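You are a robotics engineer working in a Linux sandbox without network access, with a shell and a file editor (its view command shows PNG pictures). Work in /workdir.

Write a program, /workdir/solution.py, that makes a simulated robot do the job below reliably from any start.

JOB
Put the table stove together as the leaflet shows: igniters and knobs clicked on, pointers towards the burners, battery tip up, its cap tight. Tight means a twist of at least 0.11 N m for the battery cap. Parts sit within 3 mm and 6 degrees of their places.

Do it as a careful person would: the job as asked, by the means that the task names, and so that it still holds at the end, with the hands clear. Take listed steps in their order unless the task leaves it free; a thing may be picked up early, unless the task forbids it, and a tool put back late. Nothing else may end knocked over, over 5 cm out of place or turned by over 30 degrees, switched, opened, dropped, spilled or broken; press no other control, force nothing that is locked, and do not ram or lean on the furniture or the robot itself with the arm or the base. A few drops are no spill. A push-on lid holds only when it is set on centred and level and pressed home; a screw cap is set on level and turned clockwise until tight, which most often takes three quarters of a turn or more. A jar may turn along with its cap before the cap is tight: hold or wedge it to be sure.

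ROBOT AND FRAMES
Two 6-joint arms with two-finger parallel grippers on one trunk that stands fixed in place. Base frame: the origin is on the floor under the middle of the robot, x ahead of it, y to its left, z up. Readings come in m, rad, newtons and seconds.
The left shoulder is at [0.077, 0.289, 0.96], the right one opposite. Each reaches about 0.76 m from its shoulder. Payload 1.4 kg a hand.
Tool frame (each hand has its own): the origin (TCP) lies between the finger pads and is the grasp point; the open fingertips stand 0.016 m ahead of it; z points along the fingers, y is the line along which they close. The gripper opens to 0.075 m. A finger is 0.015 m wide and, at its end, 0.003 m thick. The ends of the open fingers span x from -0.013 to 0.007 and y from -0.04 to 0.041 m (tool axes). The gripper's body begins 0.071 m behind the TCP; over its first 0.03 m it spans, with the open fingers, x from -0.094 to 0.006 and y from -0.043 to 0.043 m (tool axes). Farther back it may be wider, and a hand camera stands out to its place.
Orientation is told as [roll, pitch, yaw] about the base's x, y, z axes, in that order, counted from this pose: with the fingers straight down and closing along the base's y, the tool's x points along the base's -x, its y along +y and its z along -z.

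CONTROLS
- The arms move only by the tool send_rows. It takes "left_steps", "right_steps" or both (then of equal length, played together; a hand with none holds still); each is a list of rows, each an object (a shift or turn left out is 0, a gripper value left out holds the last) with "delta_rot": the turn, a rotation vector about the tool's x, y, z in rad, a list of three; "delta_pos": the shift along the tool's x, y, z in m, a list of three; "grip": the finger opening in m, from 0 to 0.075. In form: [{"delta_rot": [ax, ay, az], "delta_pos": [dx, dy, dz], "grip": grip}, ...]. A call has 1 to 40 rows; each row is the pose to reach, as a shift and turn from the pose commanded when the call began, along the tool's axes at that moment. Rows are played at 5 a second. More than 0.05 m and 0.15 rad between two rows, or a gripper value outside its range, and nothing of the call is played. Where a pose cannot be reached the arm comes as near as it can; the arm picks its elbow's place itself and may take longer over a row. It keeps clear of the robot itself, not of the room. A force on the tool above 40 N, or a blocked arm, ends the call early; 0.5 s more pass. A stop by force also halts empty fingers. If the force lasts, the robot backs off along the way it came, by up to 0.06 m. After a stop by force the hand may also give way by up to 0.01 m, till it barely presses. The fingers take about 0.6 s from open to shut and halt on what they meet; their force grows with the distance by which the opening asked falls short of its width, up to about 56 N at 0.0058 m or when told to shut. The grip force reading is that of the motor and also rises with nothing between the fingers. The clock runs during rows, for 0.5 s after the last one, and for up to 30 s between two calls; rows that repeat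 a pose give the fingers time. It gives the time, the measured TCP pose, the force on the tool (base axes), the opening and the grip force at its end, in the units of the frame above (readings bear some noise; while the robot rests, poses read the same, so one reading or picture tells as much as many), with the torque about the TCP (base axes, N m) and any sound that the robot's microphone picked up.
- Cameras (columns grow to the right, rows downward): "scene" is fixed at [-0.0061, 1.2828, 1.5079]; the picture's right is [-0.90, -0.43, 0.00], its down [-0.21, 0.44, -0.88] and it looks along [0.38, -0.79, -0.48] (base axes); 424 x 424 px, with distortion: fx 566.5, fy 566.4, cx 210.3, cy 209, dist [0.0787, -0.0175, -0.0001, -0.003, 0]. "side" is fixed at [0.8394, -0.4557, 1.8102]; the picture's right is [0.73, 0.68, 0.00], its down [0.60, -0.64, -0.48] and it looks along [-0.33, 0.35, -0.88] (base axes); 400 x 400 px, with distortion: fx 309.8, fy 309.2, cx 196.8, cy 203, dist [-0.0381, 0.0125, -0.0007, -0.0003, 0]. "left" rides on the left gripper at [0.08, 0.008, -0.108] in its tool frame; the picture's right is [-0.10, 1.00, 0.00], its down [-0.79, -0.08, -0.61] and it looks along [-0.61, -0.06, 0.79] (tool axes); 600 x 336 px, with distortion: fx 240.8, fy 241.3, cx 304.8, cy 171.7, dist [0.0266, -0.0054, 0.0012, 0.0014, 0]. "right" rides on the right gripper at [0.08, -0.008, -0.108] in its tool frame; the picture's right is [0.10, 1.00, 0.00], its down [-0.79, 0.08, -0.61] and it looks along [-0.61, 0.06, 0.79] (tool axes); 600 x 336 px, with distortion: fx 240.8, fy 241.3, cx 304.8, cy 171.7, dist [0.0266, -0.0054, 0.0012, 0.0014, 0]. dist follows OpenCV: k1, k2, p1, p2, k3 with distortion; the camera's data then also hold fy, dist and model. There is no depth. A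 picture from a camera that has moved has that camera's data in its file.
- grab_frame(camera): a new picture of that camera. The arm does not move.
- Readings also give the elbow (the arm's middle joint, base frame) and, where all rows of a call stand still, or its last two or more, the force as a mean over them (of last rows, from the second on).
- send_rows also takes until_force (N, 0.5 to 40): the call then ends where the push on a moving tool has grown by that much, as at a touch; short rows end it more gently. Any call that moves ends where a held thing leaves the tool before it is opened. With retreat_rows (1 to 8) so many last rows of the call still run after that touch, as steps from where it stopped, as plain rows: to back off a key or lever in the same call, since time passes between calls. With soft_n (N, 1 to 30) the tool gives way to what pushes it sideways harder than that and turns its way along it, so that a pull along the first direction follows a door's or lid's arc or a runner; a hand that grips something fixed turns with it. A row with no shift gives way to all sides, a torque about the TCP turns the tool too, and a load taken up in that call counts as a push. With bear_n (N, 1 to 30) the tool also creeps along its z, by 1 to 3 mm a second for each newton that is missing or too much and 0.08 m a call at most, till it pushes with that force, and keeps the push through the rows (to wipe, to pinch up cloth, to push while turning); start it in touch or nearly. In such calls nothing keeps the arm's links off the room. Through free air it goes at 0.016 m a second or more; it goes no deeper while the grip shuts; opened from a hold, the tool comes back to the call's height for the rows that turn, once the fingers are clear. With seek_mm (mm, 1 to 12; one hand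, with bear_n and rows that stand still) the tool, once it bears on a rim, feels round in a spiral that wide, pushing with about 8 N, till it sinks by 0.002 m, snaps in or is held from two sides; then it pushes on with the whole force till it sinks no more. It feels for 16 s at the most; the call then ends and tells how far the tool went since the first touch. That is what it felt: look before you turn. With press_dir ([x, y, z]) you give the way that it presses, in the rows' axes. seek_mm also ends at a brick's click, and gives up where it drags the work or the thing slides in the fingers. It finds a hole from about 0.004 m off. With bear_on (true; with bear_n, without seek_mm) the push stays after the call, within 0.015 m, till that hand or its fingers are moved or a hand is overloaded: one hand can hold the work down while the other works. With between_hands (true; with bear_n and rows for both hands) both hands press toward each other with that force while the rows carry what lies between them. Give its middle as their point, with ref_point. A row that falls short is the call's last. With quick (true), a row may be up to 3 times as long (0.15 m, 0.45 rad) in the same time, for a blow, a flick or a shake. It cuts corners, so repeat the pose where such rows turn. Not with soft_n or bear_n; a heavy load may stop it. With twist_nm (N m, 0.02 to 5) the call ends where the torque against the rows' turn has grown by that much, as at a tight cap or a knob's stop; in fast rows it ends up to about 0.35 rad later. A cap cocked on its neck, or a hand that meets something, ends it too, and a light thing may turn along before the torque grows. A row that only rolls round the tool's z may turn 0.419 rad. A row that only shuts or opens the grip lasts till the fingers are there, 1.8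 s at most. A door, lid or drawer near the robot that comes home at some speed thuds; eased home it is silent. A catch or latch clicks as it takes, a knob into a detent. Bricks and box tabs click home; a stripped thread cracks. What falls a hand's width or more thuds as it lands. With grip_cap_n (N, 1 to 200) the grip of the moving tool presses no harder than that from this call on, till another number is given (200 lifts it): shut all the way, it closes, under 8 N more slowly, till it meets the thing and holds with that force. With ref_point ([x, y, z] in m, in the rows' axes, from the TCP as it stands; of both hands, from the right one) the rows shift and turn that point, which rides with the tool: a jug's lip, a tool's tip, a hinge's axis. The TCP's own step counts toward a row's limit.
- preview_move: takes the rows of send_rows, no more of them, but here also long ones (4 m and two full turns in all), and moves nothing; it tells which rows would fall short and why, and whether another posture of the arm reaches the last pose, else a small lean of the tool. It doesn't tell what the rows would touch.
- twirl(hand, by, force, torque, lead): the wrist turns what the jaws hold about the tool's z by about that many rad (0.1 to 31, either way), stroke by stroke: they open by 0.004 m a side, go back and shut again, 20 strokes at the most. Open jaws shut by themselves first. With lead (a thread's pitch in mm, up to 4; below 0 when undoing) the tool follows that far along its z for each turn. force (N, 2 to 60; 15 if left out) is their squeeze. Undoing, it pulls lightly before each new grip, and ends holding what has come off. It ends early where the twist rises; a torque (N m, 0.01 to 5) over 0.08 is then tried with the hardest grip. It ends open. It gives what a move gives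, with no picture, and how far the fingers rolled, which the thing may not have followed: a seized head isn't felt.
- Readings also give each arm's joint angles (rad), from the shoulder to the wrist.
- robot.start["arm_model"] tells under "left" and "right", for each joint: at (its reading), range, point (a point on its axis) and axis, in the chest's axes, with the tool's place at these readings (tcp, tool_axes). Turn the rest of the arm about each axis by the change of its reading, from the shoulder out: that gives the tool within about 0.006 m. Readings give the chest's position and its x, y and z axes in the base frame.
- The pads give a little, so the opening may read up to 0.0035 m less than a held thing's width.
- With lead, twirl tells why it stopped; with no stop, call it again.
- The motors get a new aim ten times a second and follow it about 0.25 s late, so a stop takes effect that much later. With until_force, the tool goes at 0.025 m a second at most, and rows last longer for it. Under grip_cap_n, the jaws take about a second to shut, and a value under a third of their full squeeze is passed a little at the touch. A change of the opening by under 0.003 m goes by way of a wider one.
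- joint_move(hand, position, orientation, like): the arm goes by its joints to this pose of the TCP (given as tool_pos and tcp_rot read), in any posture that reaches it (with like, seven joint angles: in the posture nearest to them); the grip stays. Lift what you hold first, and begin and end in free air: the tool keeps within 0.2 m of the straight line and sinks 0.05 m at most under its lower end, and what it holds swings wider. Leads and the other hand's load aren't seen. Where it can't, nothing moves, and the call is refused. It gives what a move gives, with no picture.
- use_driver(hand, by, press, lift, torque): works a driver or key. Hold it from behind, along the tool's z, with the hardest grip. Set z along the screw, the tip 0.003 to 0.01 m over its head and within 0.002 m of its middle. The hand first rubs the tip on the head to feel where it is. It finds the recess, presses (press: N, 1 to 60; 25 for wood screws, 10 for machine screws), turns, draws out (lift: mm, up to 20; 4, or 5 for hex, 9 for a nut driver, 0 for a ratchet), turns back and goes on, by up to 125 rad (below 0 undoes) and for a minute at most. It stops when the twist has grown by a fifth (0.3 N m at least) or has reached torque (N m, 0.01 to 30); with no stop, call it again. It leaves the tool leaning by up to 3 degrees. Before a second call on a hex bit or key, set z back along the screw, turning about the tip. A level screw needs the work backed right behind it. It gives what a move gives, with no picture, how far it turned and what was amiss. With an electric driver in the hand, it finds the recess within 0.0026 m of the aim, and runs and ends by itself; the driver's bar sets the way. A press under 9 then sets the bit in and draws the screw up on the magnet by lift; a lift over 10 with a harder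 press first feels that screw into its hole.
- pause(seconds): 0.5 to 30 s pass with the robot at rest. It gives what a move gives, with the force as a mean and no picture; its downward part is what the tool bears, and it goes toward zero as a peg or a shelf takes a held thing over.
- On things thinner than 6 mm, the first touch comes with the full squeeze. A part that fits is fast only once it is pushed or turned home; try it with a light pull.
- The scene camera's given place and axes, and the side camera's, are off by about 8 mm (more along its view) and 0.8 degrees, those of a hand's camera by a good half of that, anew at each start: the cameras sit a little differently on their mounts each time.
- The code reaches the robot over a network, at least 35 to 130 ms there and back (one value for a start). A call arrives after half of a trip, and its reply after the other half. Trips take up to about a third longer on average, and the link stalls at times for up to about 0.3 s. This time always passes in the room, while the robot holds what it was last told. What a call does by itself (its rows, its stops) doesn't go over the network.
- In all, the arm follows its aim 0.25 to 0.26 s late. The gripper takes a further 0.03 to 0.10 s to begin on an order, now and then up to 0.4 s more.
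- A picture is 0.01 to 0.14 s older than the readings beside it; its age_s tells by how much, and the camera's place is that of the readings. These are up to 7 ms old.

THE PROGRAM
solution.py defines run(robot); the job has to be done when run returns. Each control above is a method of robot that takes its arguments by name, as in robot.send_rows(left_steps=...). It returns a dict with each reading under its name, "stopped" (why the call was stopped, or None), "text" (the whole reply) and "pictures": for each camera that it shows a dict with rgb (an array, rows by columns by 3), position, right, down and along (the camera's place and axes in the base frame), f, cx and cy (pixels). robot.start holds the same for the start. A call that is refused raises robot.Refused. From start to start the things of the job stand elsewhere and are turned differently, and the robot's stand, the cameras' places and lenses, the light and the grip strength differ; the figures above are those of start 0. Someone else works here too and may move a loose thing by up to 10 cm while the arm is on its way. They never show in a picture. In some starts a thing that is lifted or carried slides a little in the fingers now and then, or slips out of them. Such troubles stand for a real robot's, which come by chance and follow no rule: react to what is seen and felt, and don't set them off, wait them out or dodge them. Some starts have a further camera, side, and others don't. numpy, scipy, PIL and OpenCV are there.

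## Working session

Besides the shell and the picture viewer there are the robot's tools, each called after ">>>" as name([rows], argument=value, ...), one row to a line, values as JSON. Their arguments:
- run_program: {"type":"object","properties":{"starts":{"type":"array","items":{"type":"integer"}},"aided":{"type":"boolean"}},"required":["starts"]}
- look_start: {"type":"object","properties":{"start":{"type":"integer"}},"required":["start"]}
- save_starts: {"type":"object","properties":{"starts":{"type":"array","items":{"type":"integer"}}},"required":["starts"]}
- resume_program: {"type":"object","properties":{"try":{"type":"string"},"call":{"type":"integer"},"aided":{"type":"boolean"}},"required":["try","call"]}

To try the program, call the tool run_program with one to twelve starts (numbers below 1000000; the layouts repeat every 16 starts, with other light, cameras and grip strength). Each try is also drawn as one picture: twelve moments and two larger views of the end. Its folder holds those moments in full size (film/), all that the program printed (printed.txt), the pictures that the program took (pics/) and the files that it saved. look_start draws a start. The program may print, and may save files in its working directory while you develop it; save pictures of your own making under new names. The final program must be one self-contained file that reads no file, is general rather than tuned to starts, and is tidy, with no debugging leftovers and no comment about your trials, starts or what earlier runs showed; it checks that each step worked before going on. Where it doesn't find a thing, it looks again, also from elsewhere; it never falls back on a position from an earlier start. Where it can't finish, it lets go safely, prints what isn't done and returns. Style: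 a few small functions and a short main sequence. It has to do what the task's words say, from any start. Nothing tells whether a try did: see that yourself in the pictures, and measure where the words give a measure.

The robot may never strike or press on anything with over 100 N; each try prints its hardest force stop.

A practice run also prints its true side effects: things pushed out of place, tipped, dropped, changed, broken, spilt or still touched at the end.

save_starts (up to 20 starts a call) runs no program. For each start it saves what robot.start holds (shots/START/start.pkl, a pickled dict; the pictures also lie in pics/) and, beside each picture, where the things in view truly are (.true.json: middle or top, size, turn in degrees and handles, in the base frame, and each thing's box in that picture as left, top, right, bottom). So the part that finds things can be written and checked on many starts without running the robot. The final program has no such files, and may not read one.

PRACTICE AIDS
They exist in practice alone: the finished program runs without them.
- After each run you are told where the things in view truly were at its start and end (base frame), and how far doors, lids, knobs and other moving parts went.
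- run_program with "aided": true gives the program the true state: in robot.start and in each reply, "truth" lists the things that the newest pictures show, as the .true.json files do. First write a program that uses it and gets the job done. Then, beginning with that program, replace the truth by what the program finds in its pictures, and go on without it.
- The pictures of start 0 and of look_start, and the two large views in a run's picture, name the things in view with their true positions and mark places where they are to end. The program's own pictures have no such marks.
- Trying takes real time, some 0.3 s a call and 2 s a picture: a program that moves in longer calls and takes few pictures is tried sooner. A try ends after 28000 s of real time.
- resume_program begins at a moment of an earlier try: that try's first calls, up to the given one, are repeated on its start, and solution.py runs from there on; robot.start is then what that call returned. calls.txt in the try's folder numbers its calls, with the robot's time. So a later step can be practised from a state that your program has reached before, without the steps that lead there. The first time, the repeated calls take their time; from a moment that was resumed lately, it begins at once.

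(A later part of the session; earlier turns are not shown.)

```bash
cd /workdir && cat src/50_arm.py src/70_plan.py
```

```text
# ---------------------------------------------------------------- the arms

class Trouble(Exception):
    """A step did not work out."""


def insist_on(stopped):
    """A move may stop just short of the robot's body; any other stop is trouble."""
    if stopped and "robot's body" not in stopped:
        raise Trouble("the arm was stopped: " + stopped)


class Chain:
    """An arm's kinematics: a turret, three parallel joints and a two-joint wrist."""
    USED = [0, 1, 3, 4, 5, 6]

    def __init__(self, start, side):
        model, chest = start["arm_model"][side], pose(start["chest position"], np.array(start["chest axes"]).T)
        self.limits, self.zero = np.array(model["range"])[self.USED], np.array(model["at"])[self.USED]
        self.points = carry(chest, model["point"])[self.USED]
        self.axes = unit(np.array(model["axis"])[self.USED] @ chest[:3, :3].T)
        self.tip = chest @ pose(model["tcp"], Rotation.from_matrix(np.array(model["tool_axes"]).T).as_matrix())
        straight = np.array([0, 0, 0, 0, np.pi / 2, 0])
        self.tip, self.points, self.axes = self.frames(straight)
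        self.zero, self.foot = straight, self.points[0]
        point, axis = self.points[5], self.axes[5]
        self.wrist = point + axis * ((self.points[4] - point) @ axis)
        self.links = np.diff(self.flat(np.vstack([self.points[1:4], self.wrist])))
        self.limits[2, 0] = 0.2 - np.angle(self.links[1] / self.links[0])

    @staticmethod
    def flat(v):
        return v[..., 2] + 1j * v[..., 0]

    def frames(self, q):
        """The tool's pose, and a point and the direction of each joint's axis."""
        T, points, axes = np.eye(4), [], []
        for point, axis, angle in zip(self.points, self.axes, q - self.zero):
            points.append(carry(T, point))
            axes.append(T[:3, :3] @ axis)
            T = T @ pose(point, axis * angle) @ pose(-point)
        return T @ self.tip, np.array(points), np.array(axes)

    def tool(self, q):
        """The tool's pose for one set of joint angles, or for a stack of them."""
        T = np.eye(4)
        for point, axis, angles in zip(self.points, self.axes, (q - self.zero).T):
            T = T @ pose(point) @ turns(axis, angles) @ pose(-point)
        return T @ self.tip

    def joints(self, tools):
        """The joint angles for a stack of tool poses, elbow up."""
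        flat, (upper, fore, last), moved = self.flat, self.links, tools @ inverse(self.tip)
        wrist = (moved[:, :3] @ np.r_[self.wrist, 1]) - self.foot
        heading = np.arctan2(wrist[:, 1], wrist[:, 0])
        turned = (turns(UP, -heading) @ moved)[:, :3, :3]
        roll_axis = turned @ self.axes[5]
        swing = np.arcsin(np.clip(roll_axis @ np.cross(self.axes[4], self.axes[5]), -1, 1))
        pitch = np.angle(flat(roll_axis) / flat(self.axes[5]) * -1j) + np.pi / 2
        span = wrist[:, 2] + 1j * norm(wrist[:, :2]) - flat(self.points[1] - self.foot) - last * np.exp(1j * pitch)
        bend = np.arccos(np.clip((abs(span) ** 2 - abs(upper) ** 2 - abs(fore) ** 2) / (2 * abs(upper * fore)), -1, 1))
        elbow = bend - np.angle(fore / upper)
        shoulder = np.angle(span / (upper + fore * np.exp(1j * elbow)))
        rest = (turns(self.axes[4], -swing) @ turns(LEFT, -pitch))[:, :3, :3] @ turned
        return np.c_[heading * self.axes[0, 2], shoulder, elbow, pitch - shoulder - elbow,
                     swing + np.pi / 2, rotvec(rest) @ self.axes[5]]

    def sag(self, q):
        """How far the joints give under the arm's weight without their readings showing it."""
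        tool, points, axes = self.frames(q)
        masses = np.array([(points[1] + points[2]) / 2, (points[2] + points[3]) / 2, *points[4:], carry(tool, [-0.03, 0, -0.1])])
        weights = np.triu(np.ones((6, 5)), -1) * [9.8, 8.8, 3.9, 3.4, 6.9]
        torques = np.einsum("jm,jmi,ji->j", weights, np.cross(UP, masses - points[:, None]), axes)
        return torques * [0, 1.45, -0.5, 10.8, 12.2, 0] * 0.001

    def room(self, q):
        """How far the joint nearest to a limit is from it."""
        return np.minimum(q - self.limits[:, 0], self.limits[:, 1] - q).min(-1)


class Arm:
    """One arm. Its joints stick, and trail their aim by `droop` plus or minus FRICTION.

    `error` separates its readings from its true pose: joint offsets, a step at the foot, a step at the hand,
    and joint offsets that pass as the arm moves. Pictures of the stove keep it up to date.
    """
    PASSING = np.diag([1.2, 1.2, 1.2, 2, 2, 2]) ** 2 * 1e-6
    UNKNOWN = block_diag(np.eye(6) * 0.03 ** 2, spread([20, 20, 1.5], [0.5, 0.5, 3]), spread(1.4, 0.4), PASSING)
    FASTEST, STIFFNESS = np.repeat([[0.12, 0.2], [80, 20]], 3, axis=1)
    BACKLASH, SLACK, FRICTION, BACK_OFF = 0.001 * np.array([
        [3.6, 1.5, 0.7, 0.6, 2.5, 1.5], [3, 17, 12, 10, 6, 7], [10, 25, 17, 16, 16, 16], [8, -20, -20, 40, 20, 20]])

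    def __init__(self, robot, side):
        self.robot, self.side, self.chain = robot, side, Chain(robot.start, side)
        self.error, self.cov, self.sure = np.zeros(24), self.UNKNOWN.copy(), False
        self.droop, self.grey, self.aim, self.sounds, self.failed = np.zeros(6), None, None, "", []
        self.take_in(robot.start)
        self.looked_from = self.q
        self.picture = robot.start["pictures"][side]
        self.mount = true_mount(self.picture, inverse(self.reading) @ camera_pose(self.picture), self.gap)
        self.ease()

    def take_in(self, reply):
        """Takes in the readings; with no aim known, the arm is taken to aim at the pose that it has."""
        turn = Rotation.from_euler("xyz", reply[self.side + "_tcp_rot"]).as_matrix()
        self.reading = pose(reply[self.side + "_tool_pos"], turn) @ FINGERS_DOWN
        self.aim = self.reading if self.aim is None else self.aim
        read, aimed = self.chain.joints(np.array([self.reading, self.aim]))
        self.q = read + self.chain.sag(read) - self.BACKLASH * np.tanh((aimed - read) / self.SLACK)
        self.gap, self.sounds = reply[self.side + "_finger_gap"], self.sounds + str(reply.get("heard", ""))

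    def corrections(self):
        joints, foot, hand, passing = self.error.reshape(4, 6)
        return joints + passing, nudged(np.eye(4), foot, self.chain.foot), pose(*hand.reshape(2, 3))

    def tool_at(self, q):
        joints, foot, wrist = self.corrections()
        return foot @ self.chain.tool(q + joints) @ wrist

    def joints_for(self, tools):
        joints, foot, wrist = self.corrections()
        q = self.chain.joints((inverse(foot) @ tools @ inverse(wrist)).reshape(-1, 4, 4)) - joints
        return q.reshape(*tools.shape[:-2], 6)

    @property
    def tool(self):
        return self.tool_at(self.q)

    def jacobian(self, pivot):
        joints, foot, _ = self.corrections()
        _, points, axes = self.chain.frames(self.q + joints)
        axes = axes @ foot[:3, :3].T
        return np.c_[np.cross(axes, pivot - carry(foot, points)), axes].T

    def sensitivity(self, pivot):
        """The hand's step about the pivot for a change of each entry of `error`."""
        tool, by_joints = self.tool, self.jacobian(pivot)
        return np.hstack([by_joints, lever(pivot - self.chain.foot), lever(pivot - tool[:3, 3]) @ both_axes(tool), by_joints])

    def doubt(self, pivot):
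        H = self.sensitivity(pivot)
        return H @ self.cov @ H.T

    def correct(self, found, pivot):
        """Takes in that something fixed appeared moved by found.step."""
        seen_from, prior = inverse(nudged(np.eye(4), found.step, pivot)) @ self.tool, self.doubt(pivot)
        gain = self.cov @ self.sensitivity(pivot).T @ np.linalg.inv(prior)
        for _ in range(3):
            self.error += gain @ step_between(self.tool, seen_from, pivot)
        self.cov -= gain @ (prior - found.cov) @ gain.T
        self.cov = (self.cov + self.cov.T) / 2

    def send(self, aims, grip=None, **options):
        """Plays the aims, with further rows where two of them lie too far apart; tells why it was stopped, if it was."""
        poses = [self.aim]
        for aim in aims:
            last = poses[-1]
            step = step_between(last, aim, last[:3, 3])
            count = int(max(norm(step[:3]) / 0.048, norm(step[3:]) / 0.146)) + 1
            poses += [nudged(last, step * (k + 1) / count, last[:3, 3]) for k in range(count)]
        for first in range(1, len(poses), 40):
            shifts = inverse(self.aim) @ poses[first:first + 40]
            rows = [{"delta_pos": T[:3, 3].tolist(), "delta_rot": rotvec(T).tolist(),
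                     **({} if grip is None else {"grip": float(np.clip(grip, 0, OPEN))})} for T in shifts]
            reply = self.robot.send_rows(**{self.side + "_steps": rows}, **options)
            stopped = reply["stopped"] or next((reply[key] for key in reply if "out of reach" in key), None)
            self.aim = None if stopped or "bear_n" in options else self.aim @ shifts[-1]
            aim_lost = self.aim is None
            self.take_in(reply)
            if aim_lost:
                self.ease()
            if stopped:
                return stopped

    def ease(self):
        """Sets the aim anew, at rest where the arm is: rows count from it, and a stop or a push leaves it unknown."""
        aim = self.reading
        turn = Rotation.from_matrix((aim @ FINGERS_DOWN)[:3, :3]).as_euler("xyz")
        with contextlib.suppress(self.robot.Refused):
            reply = self.robot.joint_move(hand=self.side, position=aim[:3, 3].tolist(), orientation=turn.tolist(),
                                          like=np.insert(self.q, 2, 0).tolist())
            self.aim = aim
            self.take_in(reply)

    def aim_for(self, q, motion=np.zeros(6)):
        """The aim that brings the joints to q at the end of this motion."""
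        q = q - self.chain.sag(q) + self.droop + self.FRICTION * np.clip(motion / 0.002, -1, 1)
        return self.chain.tool(np.clip(q, self.chain.limits[:, 0], self.chain.limits[:, 1]))

    def aims_along(self, path, stride):
        if self.chain.room(path[-1]) < -0.06:
            raise Trouble("it is out of reach")
        aims = []
        for last, q in itertools.pairwise(path):
            step = step_between(self.chain.tool(last), self.chain.tool(q), self.chain.tool(last)[:3, 3])
            count = int(max(norm(step[:3]) / stride, norm(step[3:]) / 0.135, *(abs(q - last) / self.FASTEST))) + 1
            aims += [self.aim_for(last + (q - last) * (k + 1) / count, q - last) for k in range(count)]
        return aims

    def follow(self, path, grip=None, stride=0.04, **options):
        """Moves through the joint angles of the path."""
        aims = self.aims_along([self.q, *path], stride)
        return self.send(aims + aims[-1:] * 3, grip, **options)

    def approach(self, goal, grip=None):
        """Comes down to the tool pose slowly and always from the same side, so that the joints trail alike each time."""
        q = self.joints_for(goal)
        aims = self.aims_along([self.q, q + self.BACK_OFF], 0.008) + self.aims_along([q + self.BACK_OFF, q], 0.002)
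        insist_on(self.send(aims + aims[-1:] * 2, grip))

    def settle(self, goal, within, grip=None):
        """Approaches the tool pose until the arm gets that near to it, learning from each miss, or rests on something."""
        droop, height = self.droop, np.inf
        for _ in range(4):
            self.approach(goal, grip)
            self.learn(self.joints_for(goal))
            miss = (self.tool - goal)[:3, 3]
            if norm(miss * [1, 1, 0.5]) < within * 1.2:
                return
            if miss[2] > 0.004 and abs(height - miss[2]) < 0.0005:
                self.droop = droop
                return self.approach(goal, grip)
            height = miss[2]

    def rise(self, by, stride=0.008):
        """Goes up by that much; where a load holds the arm down, it learns by how much."""
        goal = raised(self, self.q, self.tool[2, 3] + by)
        for _ in range(2):
            self.follow([goal], stride=stride)
            if self.tool_at(goal)[2, 3] - self.tool[2, 3] < 0.008:
                return
            self.learn(goal)

    def learn(self, goal):
        self.droop = np.clip(self.droop + 0.7 * np.clip(goal - self.q, -0.04, 0.04), -0.07, 0.07)

    def push(self, q, force):
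        """Aims beyond the joint angles q, so that the soft joints press there with the force, as far as they may give."""
        jacobian = self.jacobian(self.tool[:3, 3])
        give = force @ jacobian[:3] / self.STIFFNESS
        give /= max(1, *norm((jacobian @ give).reshape(2, 3)) / [0.125, 0.32])
        return self.send([self.aim_for(q + give)] * 4)

    def drag(self, by):
        """Takes what the hand grips along the table, pushing the harder the more it lags; tells how far it got."""
        start, way = self.tool, unit(by)
        force, lift = 12 * way, 0.5 * max(-way @ start[:3, 2], 0)
        for _ in range(int(norm(by) / 0.008) + 10):
            gone = (self.tool - start)[:3, 3] @ way
            goal = pose((gone + max(0.01, 0.002 * norm(force) - 0.03)) * way) @ start
            if gone > norm(by) - 0.004 or self.push(self.joints_for(goal), force + lift * norm(force) * UP):
                break
            force = force + 200 * (pose((gone + 0.009) * way) @ start - self.tool)[:3, 3] * FLAT
        self.relax()
        return (self.tool - start)[:3, 3] * FLAT

    def relax(self):
        self.send([self.reading] * 3)

    def grip(self, opening):
        self.send([self.aim], opening)

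    def downwards(self):
        return (-UP @ self.aim[:3, :3]).tolist()

    def look(self):
        kept = 0.85 * np.exp(-2 * norm(self.q - self.looked_from))
        fade = np.r_[np.ones(18), np.full(6, kept)]
        self.error, self.cov, self.looked_from = self.error * fade, self.cov * np.outer(fade, fade), self.q
        self.cov[18:, 18:] += (1 - kept ** 2) * self.PASSING
        self.picture = self.robot.grab_frame(camera=self.side)["pictures"][self.side]
        return self.view()

    def view(self, gap=None):
        """The last picture, from where the camera is now taken to be."""
        view = View(self.picture, self.tool @ self.mount, self.grey)
        mask_hand(view, self.tool, self.gap if gap is None else gap)
        return view


# ---------------------------------------------------------------- planning grasps

HEADINGS = turns(UP, np.arange(24) * np.pi / 12)


def opening_for(kind):
    return min(kind.width + 0.02, OPEN)


def crowding(gaps):
    return np.where(gaps > -0.0035, 4 * np.exp((0.002 - gaps) / 0.0025), np.inf)


@functools.cache
def grasps_of(kind):
    """Tool poses in the part's frame, by heading and by style, and what each of them costs."""
    styles, costs, pitches = [], [], np.r_[-40:20:5, 20:60:2.5]
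    if kind.slender:
        pitches = np.r_[-120:-60:10, -65:-40:5, pitches, 60, 65, 70:121:10]
    for (rank, offset), pitch in itertools.product(enumerate(kind.offsets), pitches * DEG):
        tool = tool_facing([0], [pitch])[0]
        pinch = carry(tool, np.array([0.6 + 3 * np.clip(pitch / 0.5, -1, 1), 0, 15.3]) * MM)
        corners = carry(tool, finger_corners(0)[0, 0]) - pinch * AHEAD
        deeper = np.sign(pitch) * max(0.004 - (np.sign(pitch) * corners[:, 0]).max(), 0)
        tool[:3, 3] = offset + [deeper - pinch[0], 0, kind.tip - corners[:, 2].min()]
        if offset[2] == 0 or (0.3 < pitch < 0.8 if offset[2] > 0 else abs(pitch) > 1.3):
            styles.append(tool)
            costs.append(min((pitch - 0.1) / (0.35 if kind is KNOB else 0.6), 2.5, key=abs) ** 2 + 0.3 * (rank == 2) + 2.5 * (offset[2] != 0))
    costs = np.tile(costs + crowding(clearance(np.array(styles), opening_for(kind), [placed(kind.shape)])), (len(HEADINGS), 1))
    if kind.folds == 4:
        costs[np.arange(len(HEADINGS)) % 6 > 0] = np.inf
    return HEADINGS[:, None] @ np.array(styles), np.float32(costs)


def blindness(arm, tools, things):
    """For each tool pose, how much of the view to the fingertips is blocked by tall parts or the robot's body."""
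    tall = [BODY, *(part for part in things if isinstance(part, Part) and part.shape.top > 0.05)]
    eyes = (lifted(tools, 0.012) @ arm.mount)[:, :3, 3]
    spots = carry(tools, lattice((-10, 20, 3), (-15, 15, 3), (20, 20, 1))).swapaxes(0, 1)
    return 1 - np.mean([in_sight(eyes, spot, tall) for spot in spots], axis=0)


def awkwardness(arm, kind, tools, things):
    """A cost for each tool pose round a part of this kind: infinite if out of reach or blocked, high near one that failed."""
    room = np.minimum(*(arm.chain.room(arm.joints_for(lifted(tools, up))) for up in (0, 0.025)))
    reached, costs = room > 0.02, np.full(room.shape, np.inf)
    if reached.any():
        tools = tools[reached]
        gaps = clearance_at(arm, arm.joints_for(lifted(tools, 0.002)), (opening_for(kind), kind.width), things)
        again = sum(np.exp(-norm((tools - T)[:, :3, 3]) / 0.04 - norm(rotvec(inverse(T) @ tools)) / 0.4) for T in arm.failed)
        costs[reached] = 4 * np.exp(-room[reached] / 0.12) + crowding(gaps) + 15 * blindness(arm, tools, things) + 5 * again
    return costs


def strain(arms, kind, T, things):
    return np.float32([awkwardness(arm, kind, T @ grasps_of(kind)[0], things) for arm in arms])


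def by_yaw(table):
    """The strain for each yaw at which the part may be set down."""
    return np.array([np.roll(table, -k, axis=1) for k in range(len(HEADINGS))])


def next_leg(arms, part, seat, things, spots):
    """The arm, the grasp and the pose to carry the part to: its seat, or one of the spots for a change of grasp."""
    kind, (grasps, style), change = part.kind, grasps_of(part.kind), 4
    start = strain(arms, kind, part.pose, things) + style
    targets, ends = seat @ HEADINGS, by_yaw(strain(arms, kind, lifted(seat, kind.drop), things))
    if kind.slender:
        ends += 1.2 * style + 5 * (grasps[..., 2, 0] > 0.55)
    if kind.folds:
        targets, ends = targets[::len(HEADINGS) // kind.folds], ends[::len(HEADINGS) // kind.folds]
    if (start + ends).min() > 2.5 * change and (spots := spots()):
        rests, onward = np.vstack([by_yaw(strain(arms, kind, spot, things)) for spot in spots]), ends
        for _ in range(2):
            via = rests + (rests + style + onward.min(0) + change).min((1, 2, 3), keepdims=True)
            onward = np.vstack([ends, via])
        targets, ends = np.vstack([targets, *(spot @ HEADINGS for spot in spots)]), onward
    target, arm, heading, way = np.unravel_index(np.argmin(start + ends), ends.shape)
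    return SimpleNamespace(arm=arms[arm], grasp=grasps[heading, way], target=targets[target], cost=(start + ends).min(),
                           last=norm(targets[target][:3, 3] - seat[:3, 3]) < 1e-6)


def rest_for(arm, part, things, spots):
    """The best of the spots, turned as it suits, for the arm to set down the part that it holds; or None."""
    targets = (np.reshape(spots, (-1, 1, 4, 4)) @ HEADINGS).reshape(-1, 4, 4)
    costs = awkwardness(arm, part.kind, targets @ inverse(part.in_hand), things) + 10 * norm((targets - part.pose)[:, :3, 3])
    return targets[np.argmin(costs)] if np.isfinite(costs).any() else None


def stroke_for(arms, cap, things):
    """The arm, the first grasp and the angle of a long and easy clockwise stroke on the cap."""
    grasps, style = grasps_of(cap.kind)
    table = strain(arms, cap.kind, cap.pose, things) + style
    costs = np.maximum.accumulate([np.roll(table, k, axis=1) for k in range(10)])[1:]
    costs += 24 / np.arange(1, 10)[:, None, None, None]
    if costs.min() == np.inf:
        raise Trouble("no grasp can turn it")
    steps, arm, heading, way = np.unravel_index(np.argmin(costs), costs.shape)
    return arms[arm], grasps[heading, way], (steps + 1) * 2 * np.pi / len(HEADINGS)


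def free_spots(part, stove, mat, others):
    """Poses on the stove's plate and on the mat in which the part can be set down for a while, the roomiest first."""
    def inside(thing, x, y):
        return carry(thing.pose, lattice((r / MM - x, x - r / MM, 15), (r / MM - y, y - r / MM, 36), (0, 0, 1)))

    toppled = part.kind.slender and tilt_of(part.pose) > 30 * DEG
    r, spots = max(part.shape.radius, toppled * part.shape.top / 2), []
    floor = inside(mat, 175, 515)
    places = np.vstack([inside(stove, 108, 188), floor[STOVE.distance(carry(inverse(stove.pose), floor)) > r + 0.02]])
    centres = np.vstack([carry(stove.pose, np.pad(STOVE.discs[:, 4:], ((0, 0), (0, 1)))), *(other.middle for other in others)])
    gaps = (norm((places[:, None] - centres)[..., :2]) - np.r_[STOVE.discs[:, 1], [other.shape.radius for other in others]]).min(1) - r
    for i in np.argsort(0.05 * norm(places[:, :2] - [0.4, 0]) - gaps.clip(None, 0.03)):
        if gaps[i] > 0.008 and len(spots) < 30 and all(norm(places[i] - spot) > 0.06 for spot in spots):
            spots.append(places[i])
    flat = pose(UP * part.shape.radius, LEFT * np.pi / 2) @ pose(-UP * part.shape.top / 2)
    return [pose(spot) for spot in spots] + [pose(spot) @ turn @ flat for spot in spots[:5 * toppled] for turn in HEADINGS[::3]]
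```

```bash
cd /workdir && cat src/60_scene.py; for r in 1138 1139 1140 1146; do echo "== $r"; sed -n '/== 18 /,$p' runs/025_start$r/trace.txt | grep -E "send|thread|FAIL|TROUB|drag|refind" | tail -8 | cut -c1-170; done; sed -n '/== 17 /,$p' runs/025_start1147/trace.txt | grep -v "  stove\|  appr" | cut -c1-150
```

```text
# ---------------------------------------------------------------- moving about the table

# The robot's own body, where the arms' readings have it.
BODY = placed(Shape([(0, 68, 860, 1020, 54, y) for y in (-300, 300)], [((-200, -435, 740), (165, 435, 864))]))


def tool_facing(heading, pitch):
    """Tool poses at the origin whose fingers lean by the pitch from straight down towards the heading."""
    heading, pitch = (a.ravel() for a in np.meshgrid(heading, pitch))
    return turns(UP, heading) @ turns(LEFT, -pitch) @ FINGERS_DOWN


def lifted(tools, by):
    return pose(UP * by) @ tools


def clearance(tools, gap, things, load=None):
    """For each tool pose, how far the hand and its load keep from the things, up to 50 mm."""
    if len(tools) > 150:
        return np.concatenate([clearance(some, gap, things, load) for some in np.array_split(tools, len(tools) // 150 + 1)])
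    points, room = hand_points(gap)
    if load is not None:
        carried = carry(load.in_hand, load.shape.points[::3])
        points, room = np.vstack([points, carried]), np.r_[room, np.zeros(len(carried))]
    gaps = np.full((len(tools), len(points)), 0.055)
    for thing in things:
        shape, local = thing.shape, inverse(thing.pose) @ tools
        close = np.flatnonzero(norm(local[:, :3, 3] - local[:, :3, 3].clip(*shape.box)) < 0.25)
        spots = carry(local[close], points)
        rows, columns = np.nonzero(((spots > shape.box[0] - 0.05) & (spots < shape.box[1] + 0.05)).all(-1))
        gaps[close[rows], columns] = np.minimum(gaps[close[rows], columns], shape.distance(spots[rows, columns]))
    return (gaps - room).min(-1).clip(None, 0.05)


def clearance_at(arm, joints, gap, things, load=None):
    """The same for a stack of joint angles, with the robot's body among the things."""
    return np.minimum(clearance(arm.tool_at(joints), gap, things, load), clearance(arm.chain.tool(joints), gap, [BODY], load) - 0.003)


def raised(arm, q, height):
    """Joint angles that hold the tool at the height or above, as nearly over its place at q as the arm can."""
    tool = arm.tool_at(q)
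    inward = unit((arm.chain.foot - tool[:3, 3]) * FLAT)
    options = [nudged(lifted(tool, max(height - tool[2, 3], 0)), np.r_[inward * pull, np.cross(UP, inward) * -lean], tool[:3, 3])
               for lean in (0, 0.15, 0.3, 0.5) for pull in (0, 0.01, -0.01, 0.02, -0.02, 0.04, -0.04, 0.06, 0.09)]
    joints = arm.joints_for(np.array(options))
    return next((q for q in joints if arm.chain.room(q) > 0.02), q)


def route(arm, goal, things, load=None):
    """The lowest path to the goal's joint angles that keeps clear of everything."""
    def slack(path):
        joints = np.vstack([np.linspace(a, b, int(norm(b - a) / 0.04) + 2) for a, b in zip([arm.q, *path], path)])
        places, gaps = arm.tool_at(joints)[:, :3, 3], clearance_at(arm, joints, arm.gap, things, load)
        wanted = [gaps[i] - 0.001 + 0.25 * norm(places - places[i]) for i in (0, -1)]
        return (gaps - np.minimum(np.minimum(*wanted), 0.04 if load else 0.025)).min()

    ends, tried = arm.tool_at(np.array([arm.q, goal]))[:, :3, 3], []
    level = max(ends[:, 2].max(), PLATE_Z + 0.04 if norm(ends[0] - ends[1]) > 0.12 else 0)
    for lift in (None, 0, 0.02, 0.04, 0.07, 0.1, 0.14, 0.18)[int(ends[:, 2].min() < level - 0.04):]:
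        path = [goal] if lift is None else [raised(arm, arm.q, level + lift), raised(arm, goal, level + lift), goal]
        tried.append((slack(path), path))
        if tried[-1][0] >= 0:
            break
    return max(tried, key=lambda entry: entry[0])[1]


def stations(arm, target, distance, things, headings, pitches):
    """Joint angles from which the camera has the target in the free part of its picture, and which of them are usable.

    The headings are counted from the arm's own; they and the pitches are in degrees.
    """
    away = target - arm.chain.foot
    tools = tool_facing(np.arctan2(away[1], away[0]) + headings * DEG, pitches * DEG)
    tools[:, :3, 3] = target - tools[:, :3, :3] @ (arm.mount[:3, 3] + distance * np.array([-0.36, 0, 0.93]))
    joints = arm.joints_for(tools)
    usable = arm.chain.room(joints) > 0.08
    usable[usable] = clearance_at(arm, joints[usable], OPEN, things) > 0.02
    return joints, usable


def vantage(arm, target, distance, things, heading, pitch):
    """Joint angles for a look at the target from about that distance, heading and pitch; or None."""
    headings, pitches, best = np.arange(-90, 91, 15), np.arange(-25, 46, 5), (np.inf, None)
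    for farther in (0, 0.04, 0.09):
        joints, usable = stations(arm, target, distance + farther, things, headings, pitches)
        cost = (abs(pitches - pitch)[:, None] + 0.25 * abs(headings - heading)).ravel() + 400 * farther
        eyes = (arm.tool_at(joints) @ arm.mount)[:, :3, 3]
        for thing in (*things, BODY):
            cost += 60 * thing.shape.hides(carry(inverse(thing.pose), eyes), carry(inverse(thing.pose), target))
        cost[~usable] = np.inf
        best = min(best, (cost.min(), joints[np.argmin(cost)]), key=lambda option: option[0])
    return best[1]


def covering_views(arms, places, stove, things, rng):
    """For each arm, joint angles for looks that between them show each of the places a few times from near."""
    options, shares = [], []
    for arm in arms:
        blank = arm.view(OPEN)
        for target in rng.permutation(places)[:70]:
            joints, usable = stations(arm, target, rng.uniform(0.25, 0.3), things, rng.uniform(-90, 90, 3), rng.uniform(-25, 40, 4))
            for q in joints[usable]:
                camera = arm.tool_at(q) @ arm.mount
                shown = blank.shows(carry(blank.camera @ inverse(camera), places)) & in_sight(camera[:3, 3], places, [stove])
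                options.append((arm, q))
                shares.append(shown * ramp(norm(places - camera[:3, 3]), 0.45, 0.27))
    shares, wanted, chosen = np.array(shares), np.ones(len(places)), []
    while len(chosen) < 24 and (shares @ wanted).max() > 0.004 * len(places):
        best = np.argmax(shares @ wanted)
        chosen.append(options[best])
        wanted, shares[best] = wanted * (1 - 0.7 * shares[best]), 0
    return sorted(chosen, key=lambda option: (option[0].side, option[1][0]))


== 1138
849   thread 1.9 left
854   send {'bear_n': 4, 'twist_nm': 0.25} t2020 F 4.8 -3.1 5.1 Mz 0.06   []
857   thread 1.0 left
863   send {'bear_n': 4, 'twist_nm': 0.25} t2046 F -2.0 3.2 0.3 Mz 0.24   []
866   thread 0.3 left
870   send {'bear_n': 4, 'twist_nm': 0.25} t2059 F -0.3 -1.2 0.6 Mz 0.10 stopped in row 4 (left hand): the torque grew by the amount asked; the commanded pose is now the 
873   thread 0.3 left
879   send {'bear_n': 4, 'twist_nm': 0.25} t2074 F 0.3 -0.9 -0.1 Mz 0.00 stopped in row 3 (left hand): the torque grew by the amount asked; the commanded pose is now the 
== 1139
731   thread 3.0 right
735   send {'bear_n': 4, 'twist_nm': 0.25} t1584 F 4.3 5.5 6.0 Mz 0.10   []
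738   thread 2.3 right
742   send {'bear_n': 4, 'twist_nm': 0.25} t1602 F 3.4 4.8 5.6 Mz 0.10   []
745   thread 1.4 right
751   send {'bear_n': 4, 'twist_nm': 0.25} t1630 F 0.0 1.1 0.4 Mz -0.03 stopped in row 39 (right hand): the torque grew by the amount asked; the commanded pose is now the
754   thread 0.8 right
759   send {'bear_n': 4, 'twist_nm': 0.25} t1646 F 0.9 0.9 1.1 Mz 0.04 stopped in row 6 (right hand): the torque grew by the amount asked; the commanded pose is now the m
== 1140
1048   thread 3.2 left
1053   send {'bear_n': 4, 'twist_nm': 0.25} t2491 F -7.0 6.8 6.8 Mz 0.08   []
1056   thread 2.4 left
1063   send {'bear_n': 4, 'twist_nm': 0.25} t2519 F -6.5 5.1 7.0 Mz 0.12   []
1066   thread 1.7 left
1073   send {'bear_n': 4, 'twist_nm': 0.25} t2554 F 6.0 -4.5 1.8 Mz -0.07 stopped in row 39 (left hand): the torque grew by the amount asked; the commanded pose is now th
1076   thread 1.0 left
1083   send {'bear_n': 4, 'twist_nm': 0.25} t2578 F -0.8 1.0 -0.3 Mz -0.08 stopped in row 7 (left hand): the torque grew by the amount asked; the commanded pose is now th
== 1146
1149   thread 2.5 right
1153   send {'bear_n': 4, 'twist_nm': 0.25} t2739 F 2.2 2.4 6.5 Mz 0.13   []
1156   thread 1.8 right
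1160   send {'bear_n': 4, 'twist_nm': 0.25} t2758 F 3.6 1.6 6.9 Mz 0.09   []
1163   thread 1.2 right
1167   send {'bear_n': 4, 'twist_nm': 0.25} t2778 F 0.9 -0.4 0.4 Mz 0.07 stopped in row 25 (right hand): the torque grew by the amount asked; the commanded pose is now th
1170   thread 0.6 right
1174   send {'bear_n': 4, 'twist_nm': 0.25} t2789 F 1.5 1.4 0.8 Mz -0.21 stopped in row 3 (right hand): the torque grew by the amount asked; the commanded pose is now the
961 == 17 battery cap cpu 286
961   plan left 8.2 True
966  inspect True 0.66 moved -9.1 1.4 -1.7 at 435.1 300.1 749.9 tilt 0
966   plan left 8.4 True
969   recheck 0.59 sur 1.1 step -0.3 0.9 0.7 
971   recheck 0.61 sur 0.5 step 0.2 0.1 0.1 
973   recheck 0.60 sur 0.8 step 0.1 0.2 -0.3 
975  picked left z 750.4 pitch -53 gap 31.7
977   load 0.71 sur 0.5 step 0.2 -0.1 0.3 at 1.3 1.0 38.7 tilt 0.8 gap 31.7 UNSURE
979   load 0.64 sur 0.6 step 0.2 0.0 0.4 at 0.1 0.2 20.1 tilt 0.1 gap 31.7 UNSURE
984   load 0.65 sur 0.5 step 0.2 -0.0 0.3 at 2.7 -1.6 12.2 tilt 0.4 gap 31.7 UNSURE
989   load 0.65 sur 0.4 step 0.1 -0.1 0.3 at -1.8 0.7 10.6 tilt 0.5 gap 31.7 UNSURE
994   load 0.65 sur 0.6 step 0.2 -0.0 0.3 at 0.2 0.2 20.1 tilt 0.5 gap 31.7 UNSURE
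1001   send {'bear_n': 3} t2300 F 5.3 -5.7 5.5 Mz 0.04   []
1002   load 0.59 sur 0.3 step -0.1 0.0 0.1 at 2.0 -0.4 0.7 tilt 0.9 gap 31.7 UNSURE
1006  sits True 0.61 1.4 -0.6 0.3 tilt 1.3 yaw 0.0
1006 == 18 battery cap cpu 290
1007 TROUBLE go it is out of reach
1007 TROUBLE tighten it is out of reach
1007 FAILED 18 it is out of reach
1007 END cpu 290
```

```bash
cd /workdir && ls runs/025_start1141 runs/025_start1141/film | head -50; grep -v "  stove\|  appr\|  recheck\|  push\|  load\|  ease" runs/025_start1141/trace.txt | sed 's/  */ /g' | cut -c1-150 | head -150
```

```text
runs/025_start1141:
calls.txt
cp00.pkl
cp01.pkl
cp02.pkl
cp03.pkl
cp04.pkl
cp05.pkl
cp10.pkl
cp11.pkl
cp16.pkl
film
film.png
log.pkl
pics
printed.txt
solution.py
trace.txt

runs/025_start1141/film:
00_0s.png
01_60s.png
02_112s.png
03_225s.png
04_355s.png
05_595s.png
06_927s.png
07_1152s.png
08_1425s.png
09_1759s.png
10_2163s.png
11_2599s.png
70 stock 18 scap:0.84 lsupp:0.84 ssupp:0.83 lcap:0.83 kknob:0.82 kcoll:0.77 kknob:0.76 lring:0.75 bcap:0.74 kcoll:0.70 lring:0.68 sring:0.68 sring:0.6
70 == 0 large spill ring cpu 47
70 plan left 6.1 True
75 inspect True 0.56 moved 3.9 -0.5 0.9 at 661.4 282.3 748.9 tilt 0
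75 plan left 5.7 True
85 picked left z 748.8 pitch 10 gap 2.9
105 send {'bear_n': 3} t237 F 3.1 -1.1 5.7 Mz 0.13 []
109 sits True 0.73 0.3 -0.6 -0.6 tilt 1.2 yaw 0.0
109 == 1 small spill ring cpu 52
109 plan right 6.4 True
114 inspect True 0.48 moved -0.7 -2.5 -1.2 at 654.3 -332.0 747.9 tilt 0
114 plan right 7.1 True
126 picked right z 748.4 pitch 10 gap 2.3
135 send {'bear_n': 3} t299 F 2.5 2.4 4.5 Mz 0.01 []
138 send {'bear_n': 8, 'seek_mm': 5} t318 F 0.7 1.8 10.7 Mz 0.12 went 4.4 2.2 0.5
148 send {'bear_n': 3} t334 F 1.6 2.0 4.7 Mz 0.04 []
151 send {'bear_n': 8, 'seek_mm': 5} t343 F 0.5 0.2 2.5 Mz 0.02 stopped in row 8 (right hand): it sank and bears again, or is held from two sides; the
155 sits True 0.71 -1.1 -0.5 0.0 tilt 0.6 yaw -0.1
155 == 2 igniter cpu 59
155 plan left 8.5 True
166 inspect False 0.47 moved 0.0 0.0 0.0 at 375.2 -71.1 753.2 tilt 40
166 plan left 14.1 False
170 inspect True 0.49 moved 2.8 -0.7 0.3 at 383.6 282.9 746.3 tilt 90
170 plan left 13.5 False
180 picked left z 745.9 pitch 50 gap 10.5
192 plan left 2.4 True
196 inspect True 0.59 moved 0.1 -0.1 -0.8 at 475.6 9.5 804.4 tilt 0
196 plan left 2.4 True
206 picked left z 804.5 pitch -20 gap 10.8
233 send {'bear_n': 3} t596 F 1.6 -2.1 8.1 Mz 0.08 []
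236 send {'bear_n': 8, 'seek_mm': 5} t604 F -1.3 0.4 2.2 Mz 0.03 stopped in row 7 (left hand): it sank and bears again, or is held from two sides; the
254 send {'bear_n': 3} t643 F 7.4 -3.6 7.5 Mz 0.05 snap []
258 sits True
258 == 3 igniter cpu 136
307 search 1 ['0.25 390.2 315.9 753.2']
307 plan left 26.5 False
318 inspect False 0.25 moved 0.0 0.0 0.0 at 390.2 303.4 753.4 tilt 91
323 inspect True 0.67 moved -0.8 0.7 -0.3 at 405.7 -6.3 748.4 tilt 0
334 picked left z 748.6 pitch -10 gap 31.4
348 inspect True 0.63 moved -1.1 -0.1 0.3 at 367.5 -206.2 748.2 tilt 21
358 picked right z 748.6 pitch 15 gap 41.7
374 inspect True 0.56 moved -0.7 0.5 0.9 at 369.9 92.6 744.8 tilt 26
385 picked right z 745.1 pitch -10 gap 56.7
400 inspect True 0.40 moved -0.9 1.0 -0.4 at 367.6 -99.2 738.4 tilt 0
414 picked left z 737.2 pitch -10 gap 12.4
423 way clear -83.1 -0.0 0.0
448 drag right -83.1 -0.0 0.0 got -84.6 -4.1 0.0 gap 22.8 pitch 60
452 refind 1.1 1.6 yaw 0.9 from origin -83.5 -2.5
502 search 2 ['0.65 718.7 -99.2 760.2']
502 plan left inf True
506 inspect True 0.48 moved -1.7 -1.7 2.6 at 717.0 -100.9 750.3 tilt 0
511 inspect True 0.44 moved 0.7 -2.4 0.5 at 486.1 202.8 747.1 tilt 0
522 picked left z 745.3 pitch -5 gap 33.1
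532 way clear 0.0 49.5 0.0
553 drag right 0.0 49.5 0.0 got -4.3 44.4 0.0 gap 22.6 pitch 49
557 refind -0.3 -9.8 yaw -6.2 from origin -88.1 32.2
557 way clear 4.6 14.9 0.0
574 drag right 4.6 14.9 0.0 got 2.5 14.3 0.0 gap 23.1 pitch 55
578 refind -0.4 -2.7 yaw -1.8 from origin -86.0 43.8
578 plan right 8.7 True
596 picked right z 747.6 pitch -53 gap 11.0
608 send {'bear_n': 3} t1484 F -0.5 -0.3 4.7 Mz -0.06 []
611 send {'bear_n': 8, 'seek_mm': 5} t1505 F 3.5 9.4 9.1 Mz -0.02 went -0.6 2.8 -2.3
622 send {'bear_n': 3} t1521 F -1.7 -0.8 5.8 Mz -0.02 []
625 send {'bear_n': 8, 'seek_mm': 5} t1526 F -0.9 -0.5 1.3 Mz 0.00 stopped in row 7 (right hand): it sank and bears again, or is held from two sides; 
629 sits True
629 way clear 66.4 -33.8 0.0
650 send t1569 F 7.0 -6.3 -4.8 Mz 0.23 stopped in row 3 (left hand): the force on the tool passed its limit at 40 N (the readings are from []
651 drag left 66.4 -33.8 0.0 got 15.2 -9.6 0.0 gap 22.0 pitch 53
655 refind -0.9 0.8 yaw 1.2 from origin -71.8 35.0
655 way clear 52.2 -25.0 0.0
674 send t1607 F 3.1 -4.8 -2.9 Mz -0.06 stopped in row 3 (left hand): the force on the tool passed its limit at 40 N (the readings are from []
675 drag left 52.2 -25.0 0.0 got 6.6 -4.2 -0.0 gap 22.0 pitch 53
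679 refind -1.3 0.7 yaw 0.1 from origin -66.6 31.5
679 way clear 47.0 -21.5 0.0
706 drag right 47.0 -21.5 0.0 got 36.1 -11.9 0.0 gap 22.2 pitch 51
710 refind -4.9 2.2 yaw -1.6 from origin -35.4 21.8
710 == 4 large burner base cpu 341
710 plan right 3.2 True
718 inspect True 0.57 moved -0.2 -1.7 0.3 at 490.7 -453.0 750.7 tilt 0
718 inspect True 0.57 moved 46.7 -14.5 -0.9 at 490.7 -453.0 750.7 tilt 0
718 plan right 3.2 True
729 picked right z 751.2 pitch -45 gap 56.7
731 send t1725 F 6.5 0.4 -0.1 Mz 0.12 stopped in row 9 (right hand): the held thing left the tool; the commanded pose is now the measured []
731 TROUBLE go the arm was stopped: stopped in row 9 (right hand): the held thing left the tool; the commanded pose is now the measured one
731 TROUBLE place the arm was stopped: stopped in row 9 (right hand): the held thing left the tool; the commanded pose is now the measured one
731 plan right 5.5 True
735 inspect True 0.57 moved -14.9 -4.6 -0.7 at 474.9 -458.1 750.5 tilt 0
735 plan right 5.3 True
744 picked right z 750.7 pitch -55 gap 56.5
757 send {'bear_n': 3} t1786 F 0.0 4.0 5.0 Mz 0.01 []
760 send {'bear_n': 8, 'seek_mm': 5} t1808 F -0.4 -0.5 1.2 Mz -0.01 stopped in row 8 (right hand): it sank and bears again, or is held from two sides;
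765 sits True 0.76 0.2 -0.4 0.5 tilt 0.9 yaw -0.0
765 way clear 16.6 -10.2 0.0
786 send t1852 F -0.6 -1.1 2.0 Mz 0.16 stopped in row 2 (left hand): the force on the tool passed its limit at 40 N (the readings are from []
787 drag left 16.6 -10.2 0.0 got 1.8 -1.9 0.0 gap 22.7 pitch 51
791 refind -1.5 1.7 yaw -0.1 from origin -35.0 21.5
791 way clear 16.3 -10.0 0.0
813 send t1904 F -1.4 0.5 1.0 Mz 0.12 stopped in row 4 (right hand): the arm was blocked; the commanded pose is now the measured one []
814 drag right 16.3 -10.0 0.0 got 1.0 -0.4 0.0 gap 22.3 pitch 52
818 refind -2.2 3.3 yaw 0.3 from origin -36.2 24.4
818 way clear 17.5 -12.8 0.0
839 send t1949 F -2.8 0.4 0.2 Mz 0.41 stopped in row 4 (right hand): the arm was blocked; the commanded pose is now the measured one []
840 drag right 17.5 -12.8 0.0 got 1.3 -1.0 0.0 gap 22.7 pitch 52
844 refind -1.3 2.9 yaw 0.1 from origin -36.2 26.3
844 == 5 small burner base cpu 356
844 plan right 1.8 True
852 inspect True 0.54 moved 0.4 0.5 -1.6 at 556.2 -404.0 749.1 tilt 0
852 inspect True 0.54 moved 46.5 -7.1 -0.8 at 556.2 -404.0 749.1 tilt 0
852 plan right 1.8 True
862 picked right z 749.5 pitch -20 gap 42.4
872 send {'bear_n': 3} t2022 F 1.6 2.1 5.4 Mz -0.08 []
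877 sits True 0.54 0.4 -0.2 0.2 tilt 0.6 yaw 0.0
877 way clear 18.4 -13.4 0.0
899 send t2068 F -1.0 -0.7 2.1 Mz 0.18 stopped in row 3 (left hand): the force on the tool passed its limit at 40 N (the readings are from []
900 drag left 18.4 -13.4 0.0 got 2.1 -1.4 0.0 gap 23.0 pitch 51
904 refind -1.0 2.1 yaw -0.0 from origin -35.2 27.0
904 way clear 17.4 -14.1 0.0
925 send t2117 F -1.3 -0.4 0.8 Mz 0.44 stopped in row 3 (right hand): the arm was blocked; the commanded pose is now the measured one []
926 drag right 17.4 -14.1 0.0 got 0.8 -0.7 0.0 gap 23.0 pitch 52
931 refind -0.8 2.7 yaw 0.1 from origin -35.1 29.0
931 way clear 17.4 -16.0 0.0
953 send t2167 F 1.6 0.2 -0.1 Mz 0.16 stopped in row 3 (left hand): the force on the tool passed its limit at 40 N (the readings are from []
954 drag left 17.4 -16.0 0.0 got 1.7 -1.8 0.0 gap 23.1 pitch 52
958 refind -1.3 1.4 yaw -0.1 from origin -34.7 28.6
958 == 10 large pan support cpu 369
958 plan left 0.6 True
962 inspect True 0.74 moved 22.8 -2.5 -1.6 at 669.3 474.9 748.1 tilt 0
962 plan left 0.7 True
972 picked left z 747.4 pitch -30 gap 5.8
981 send {'bear_n': 3} t2220 F 1.5 -0.7 4.6 Mz 0.05 []
985 sits True 0.86 0.5 0.3 0.8 tilt 0.2 yaw 0.1
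985 way clear 17.8 -14.6 0.0
1004 send t2254 F -1.0 -1.5 2.2 Mz 0.16 stopped in row 3 (left hand): the force on the tool passed its limit at 40 N (the readings are from []
1005 drag left 17.8 -14.6 0.0 got 1.6 -1.6 0.0 gap 22.6 pitch 52
1009 refind -0.8 1.9 yaw -0.1 from origin -33.9 28.9
1009 way clear 16.9 -14.9 0.0
1031 send t2305 F -2.8 -3.0 -0.6 Mz 0.42 stopped in row 3 (right hand): the arm was blocked; the commanded pose is now the measured one []
1032 drag right 16.9 -14.9 0.0 got 1.3 -1.9 0.0 gap 23.0 pitch 52
1036 refind -0.7 4.0 yaw -0.0 from origin -33.3 31.0
1036 way clear 16.4 -17.1 0.0
1060 send t2358 F 1.1 -0.9 0.3 Mz 0.18 stopped in row 2 (left hand): the force on the tool passed its limit at 40 N (the readings are from []
1061 drag left 16.4 -17.1 0.0 got 1.9 -1.9 0.0 gap 23.0 pitch 52
1065 refind -1.2 2.6 yaw -0.1 from origin -32.6 31.8
1065 == 11 small pan support cpu 380
1065 plan right 0.7 True
1074 inspect True 0.77 moved -0.5 -0.5 0.4 at 685.0 -486.0 751.4 tilt 0
1074 inspect True 0.77 moved 51.4 -0.6 1.1 at 685.0 -486.0 751.4 tilt 0
1074 plan right 1.3 True
1087 picked right z 750.6 pitch -35 gap 5.6
```

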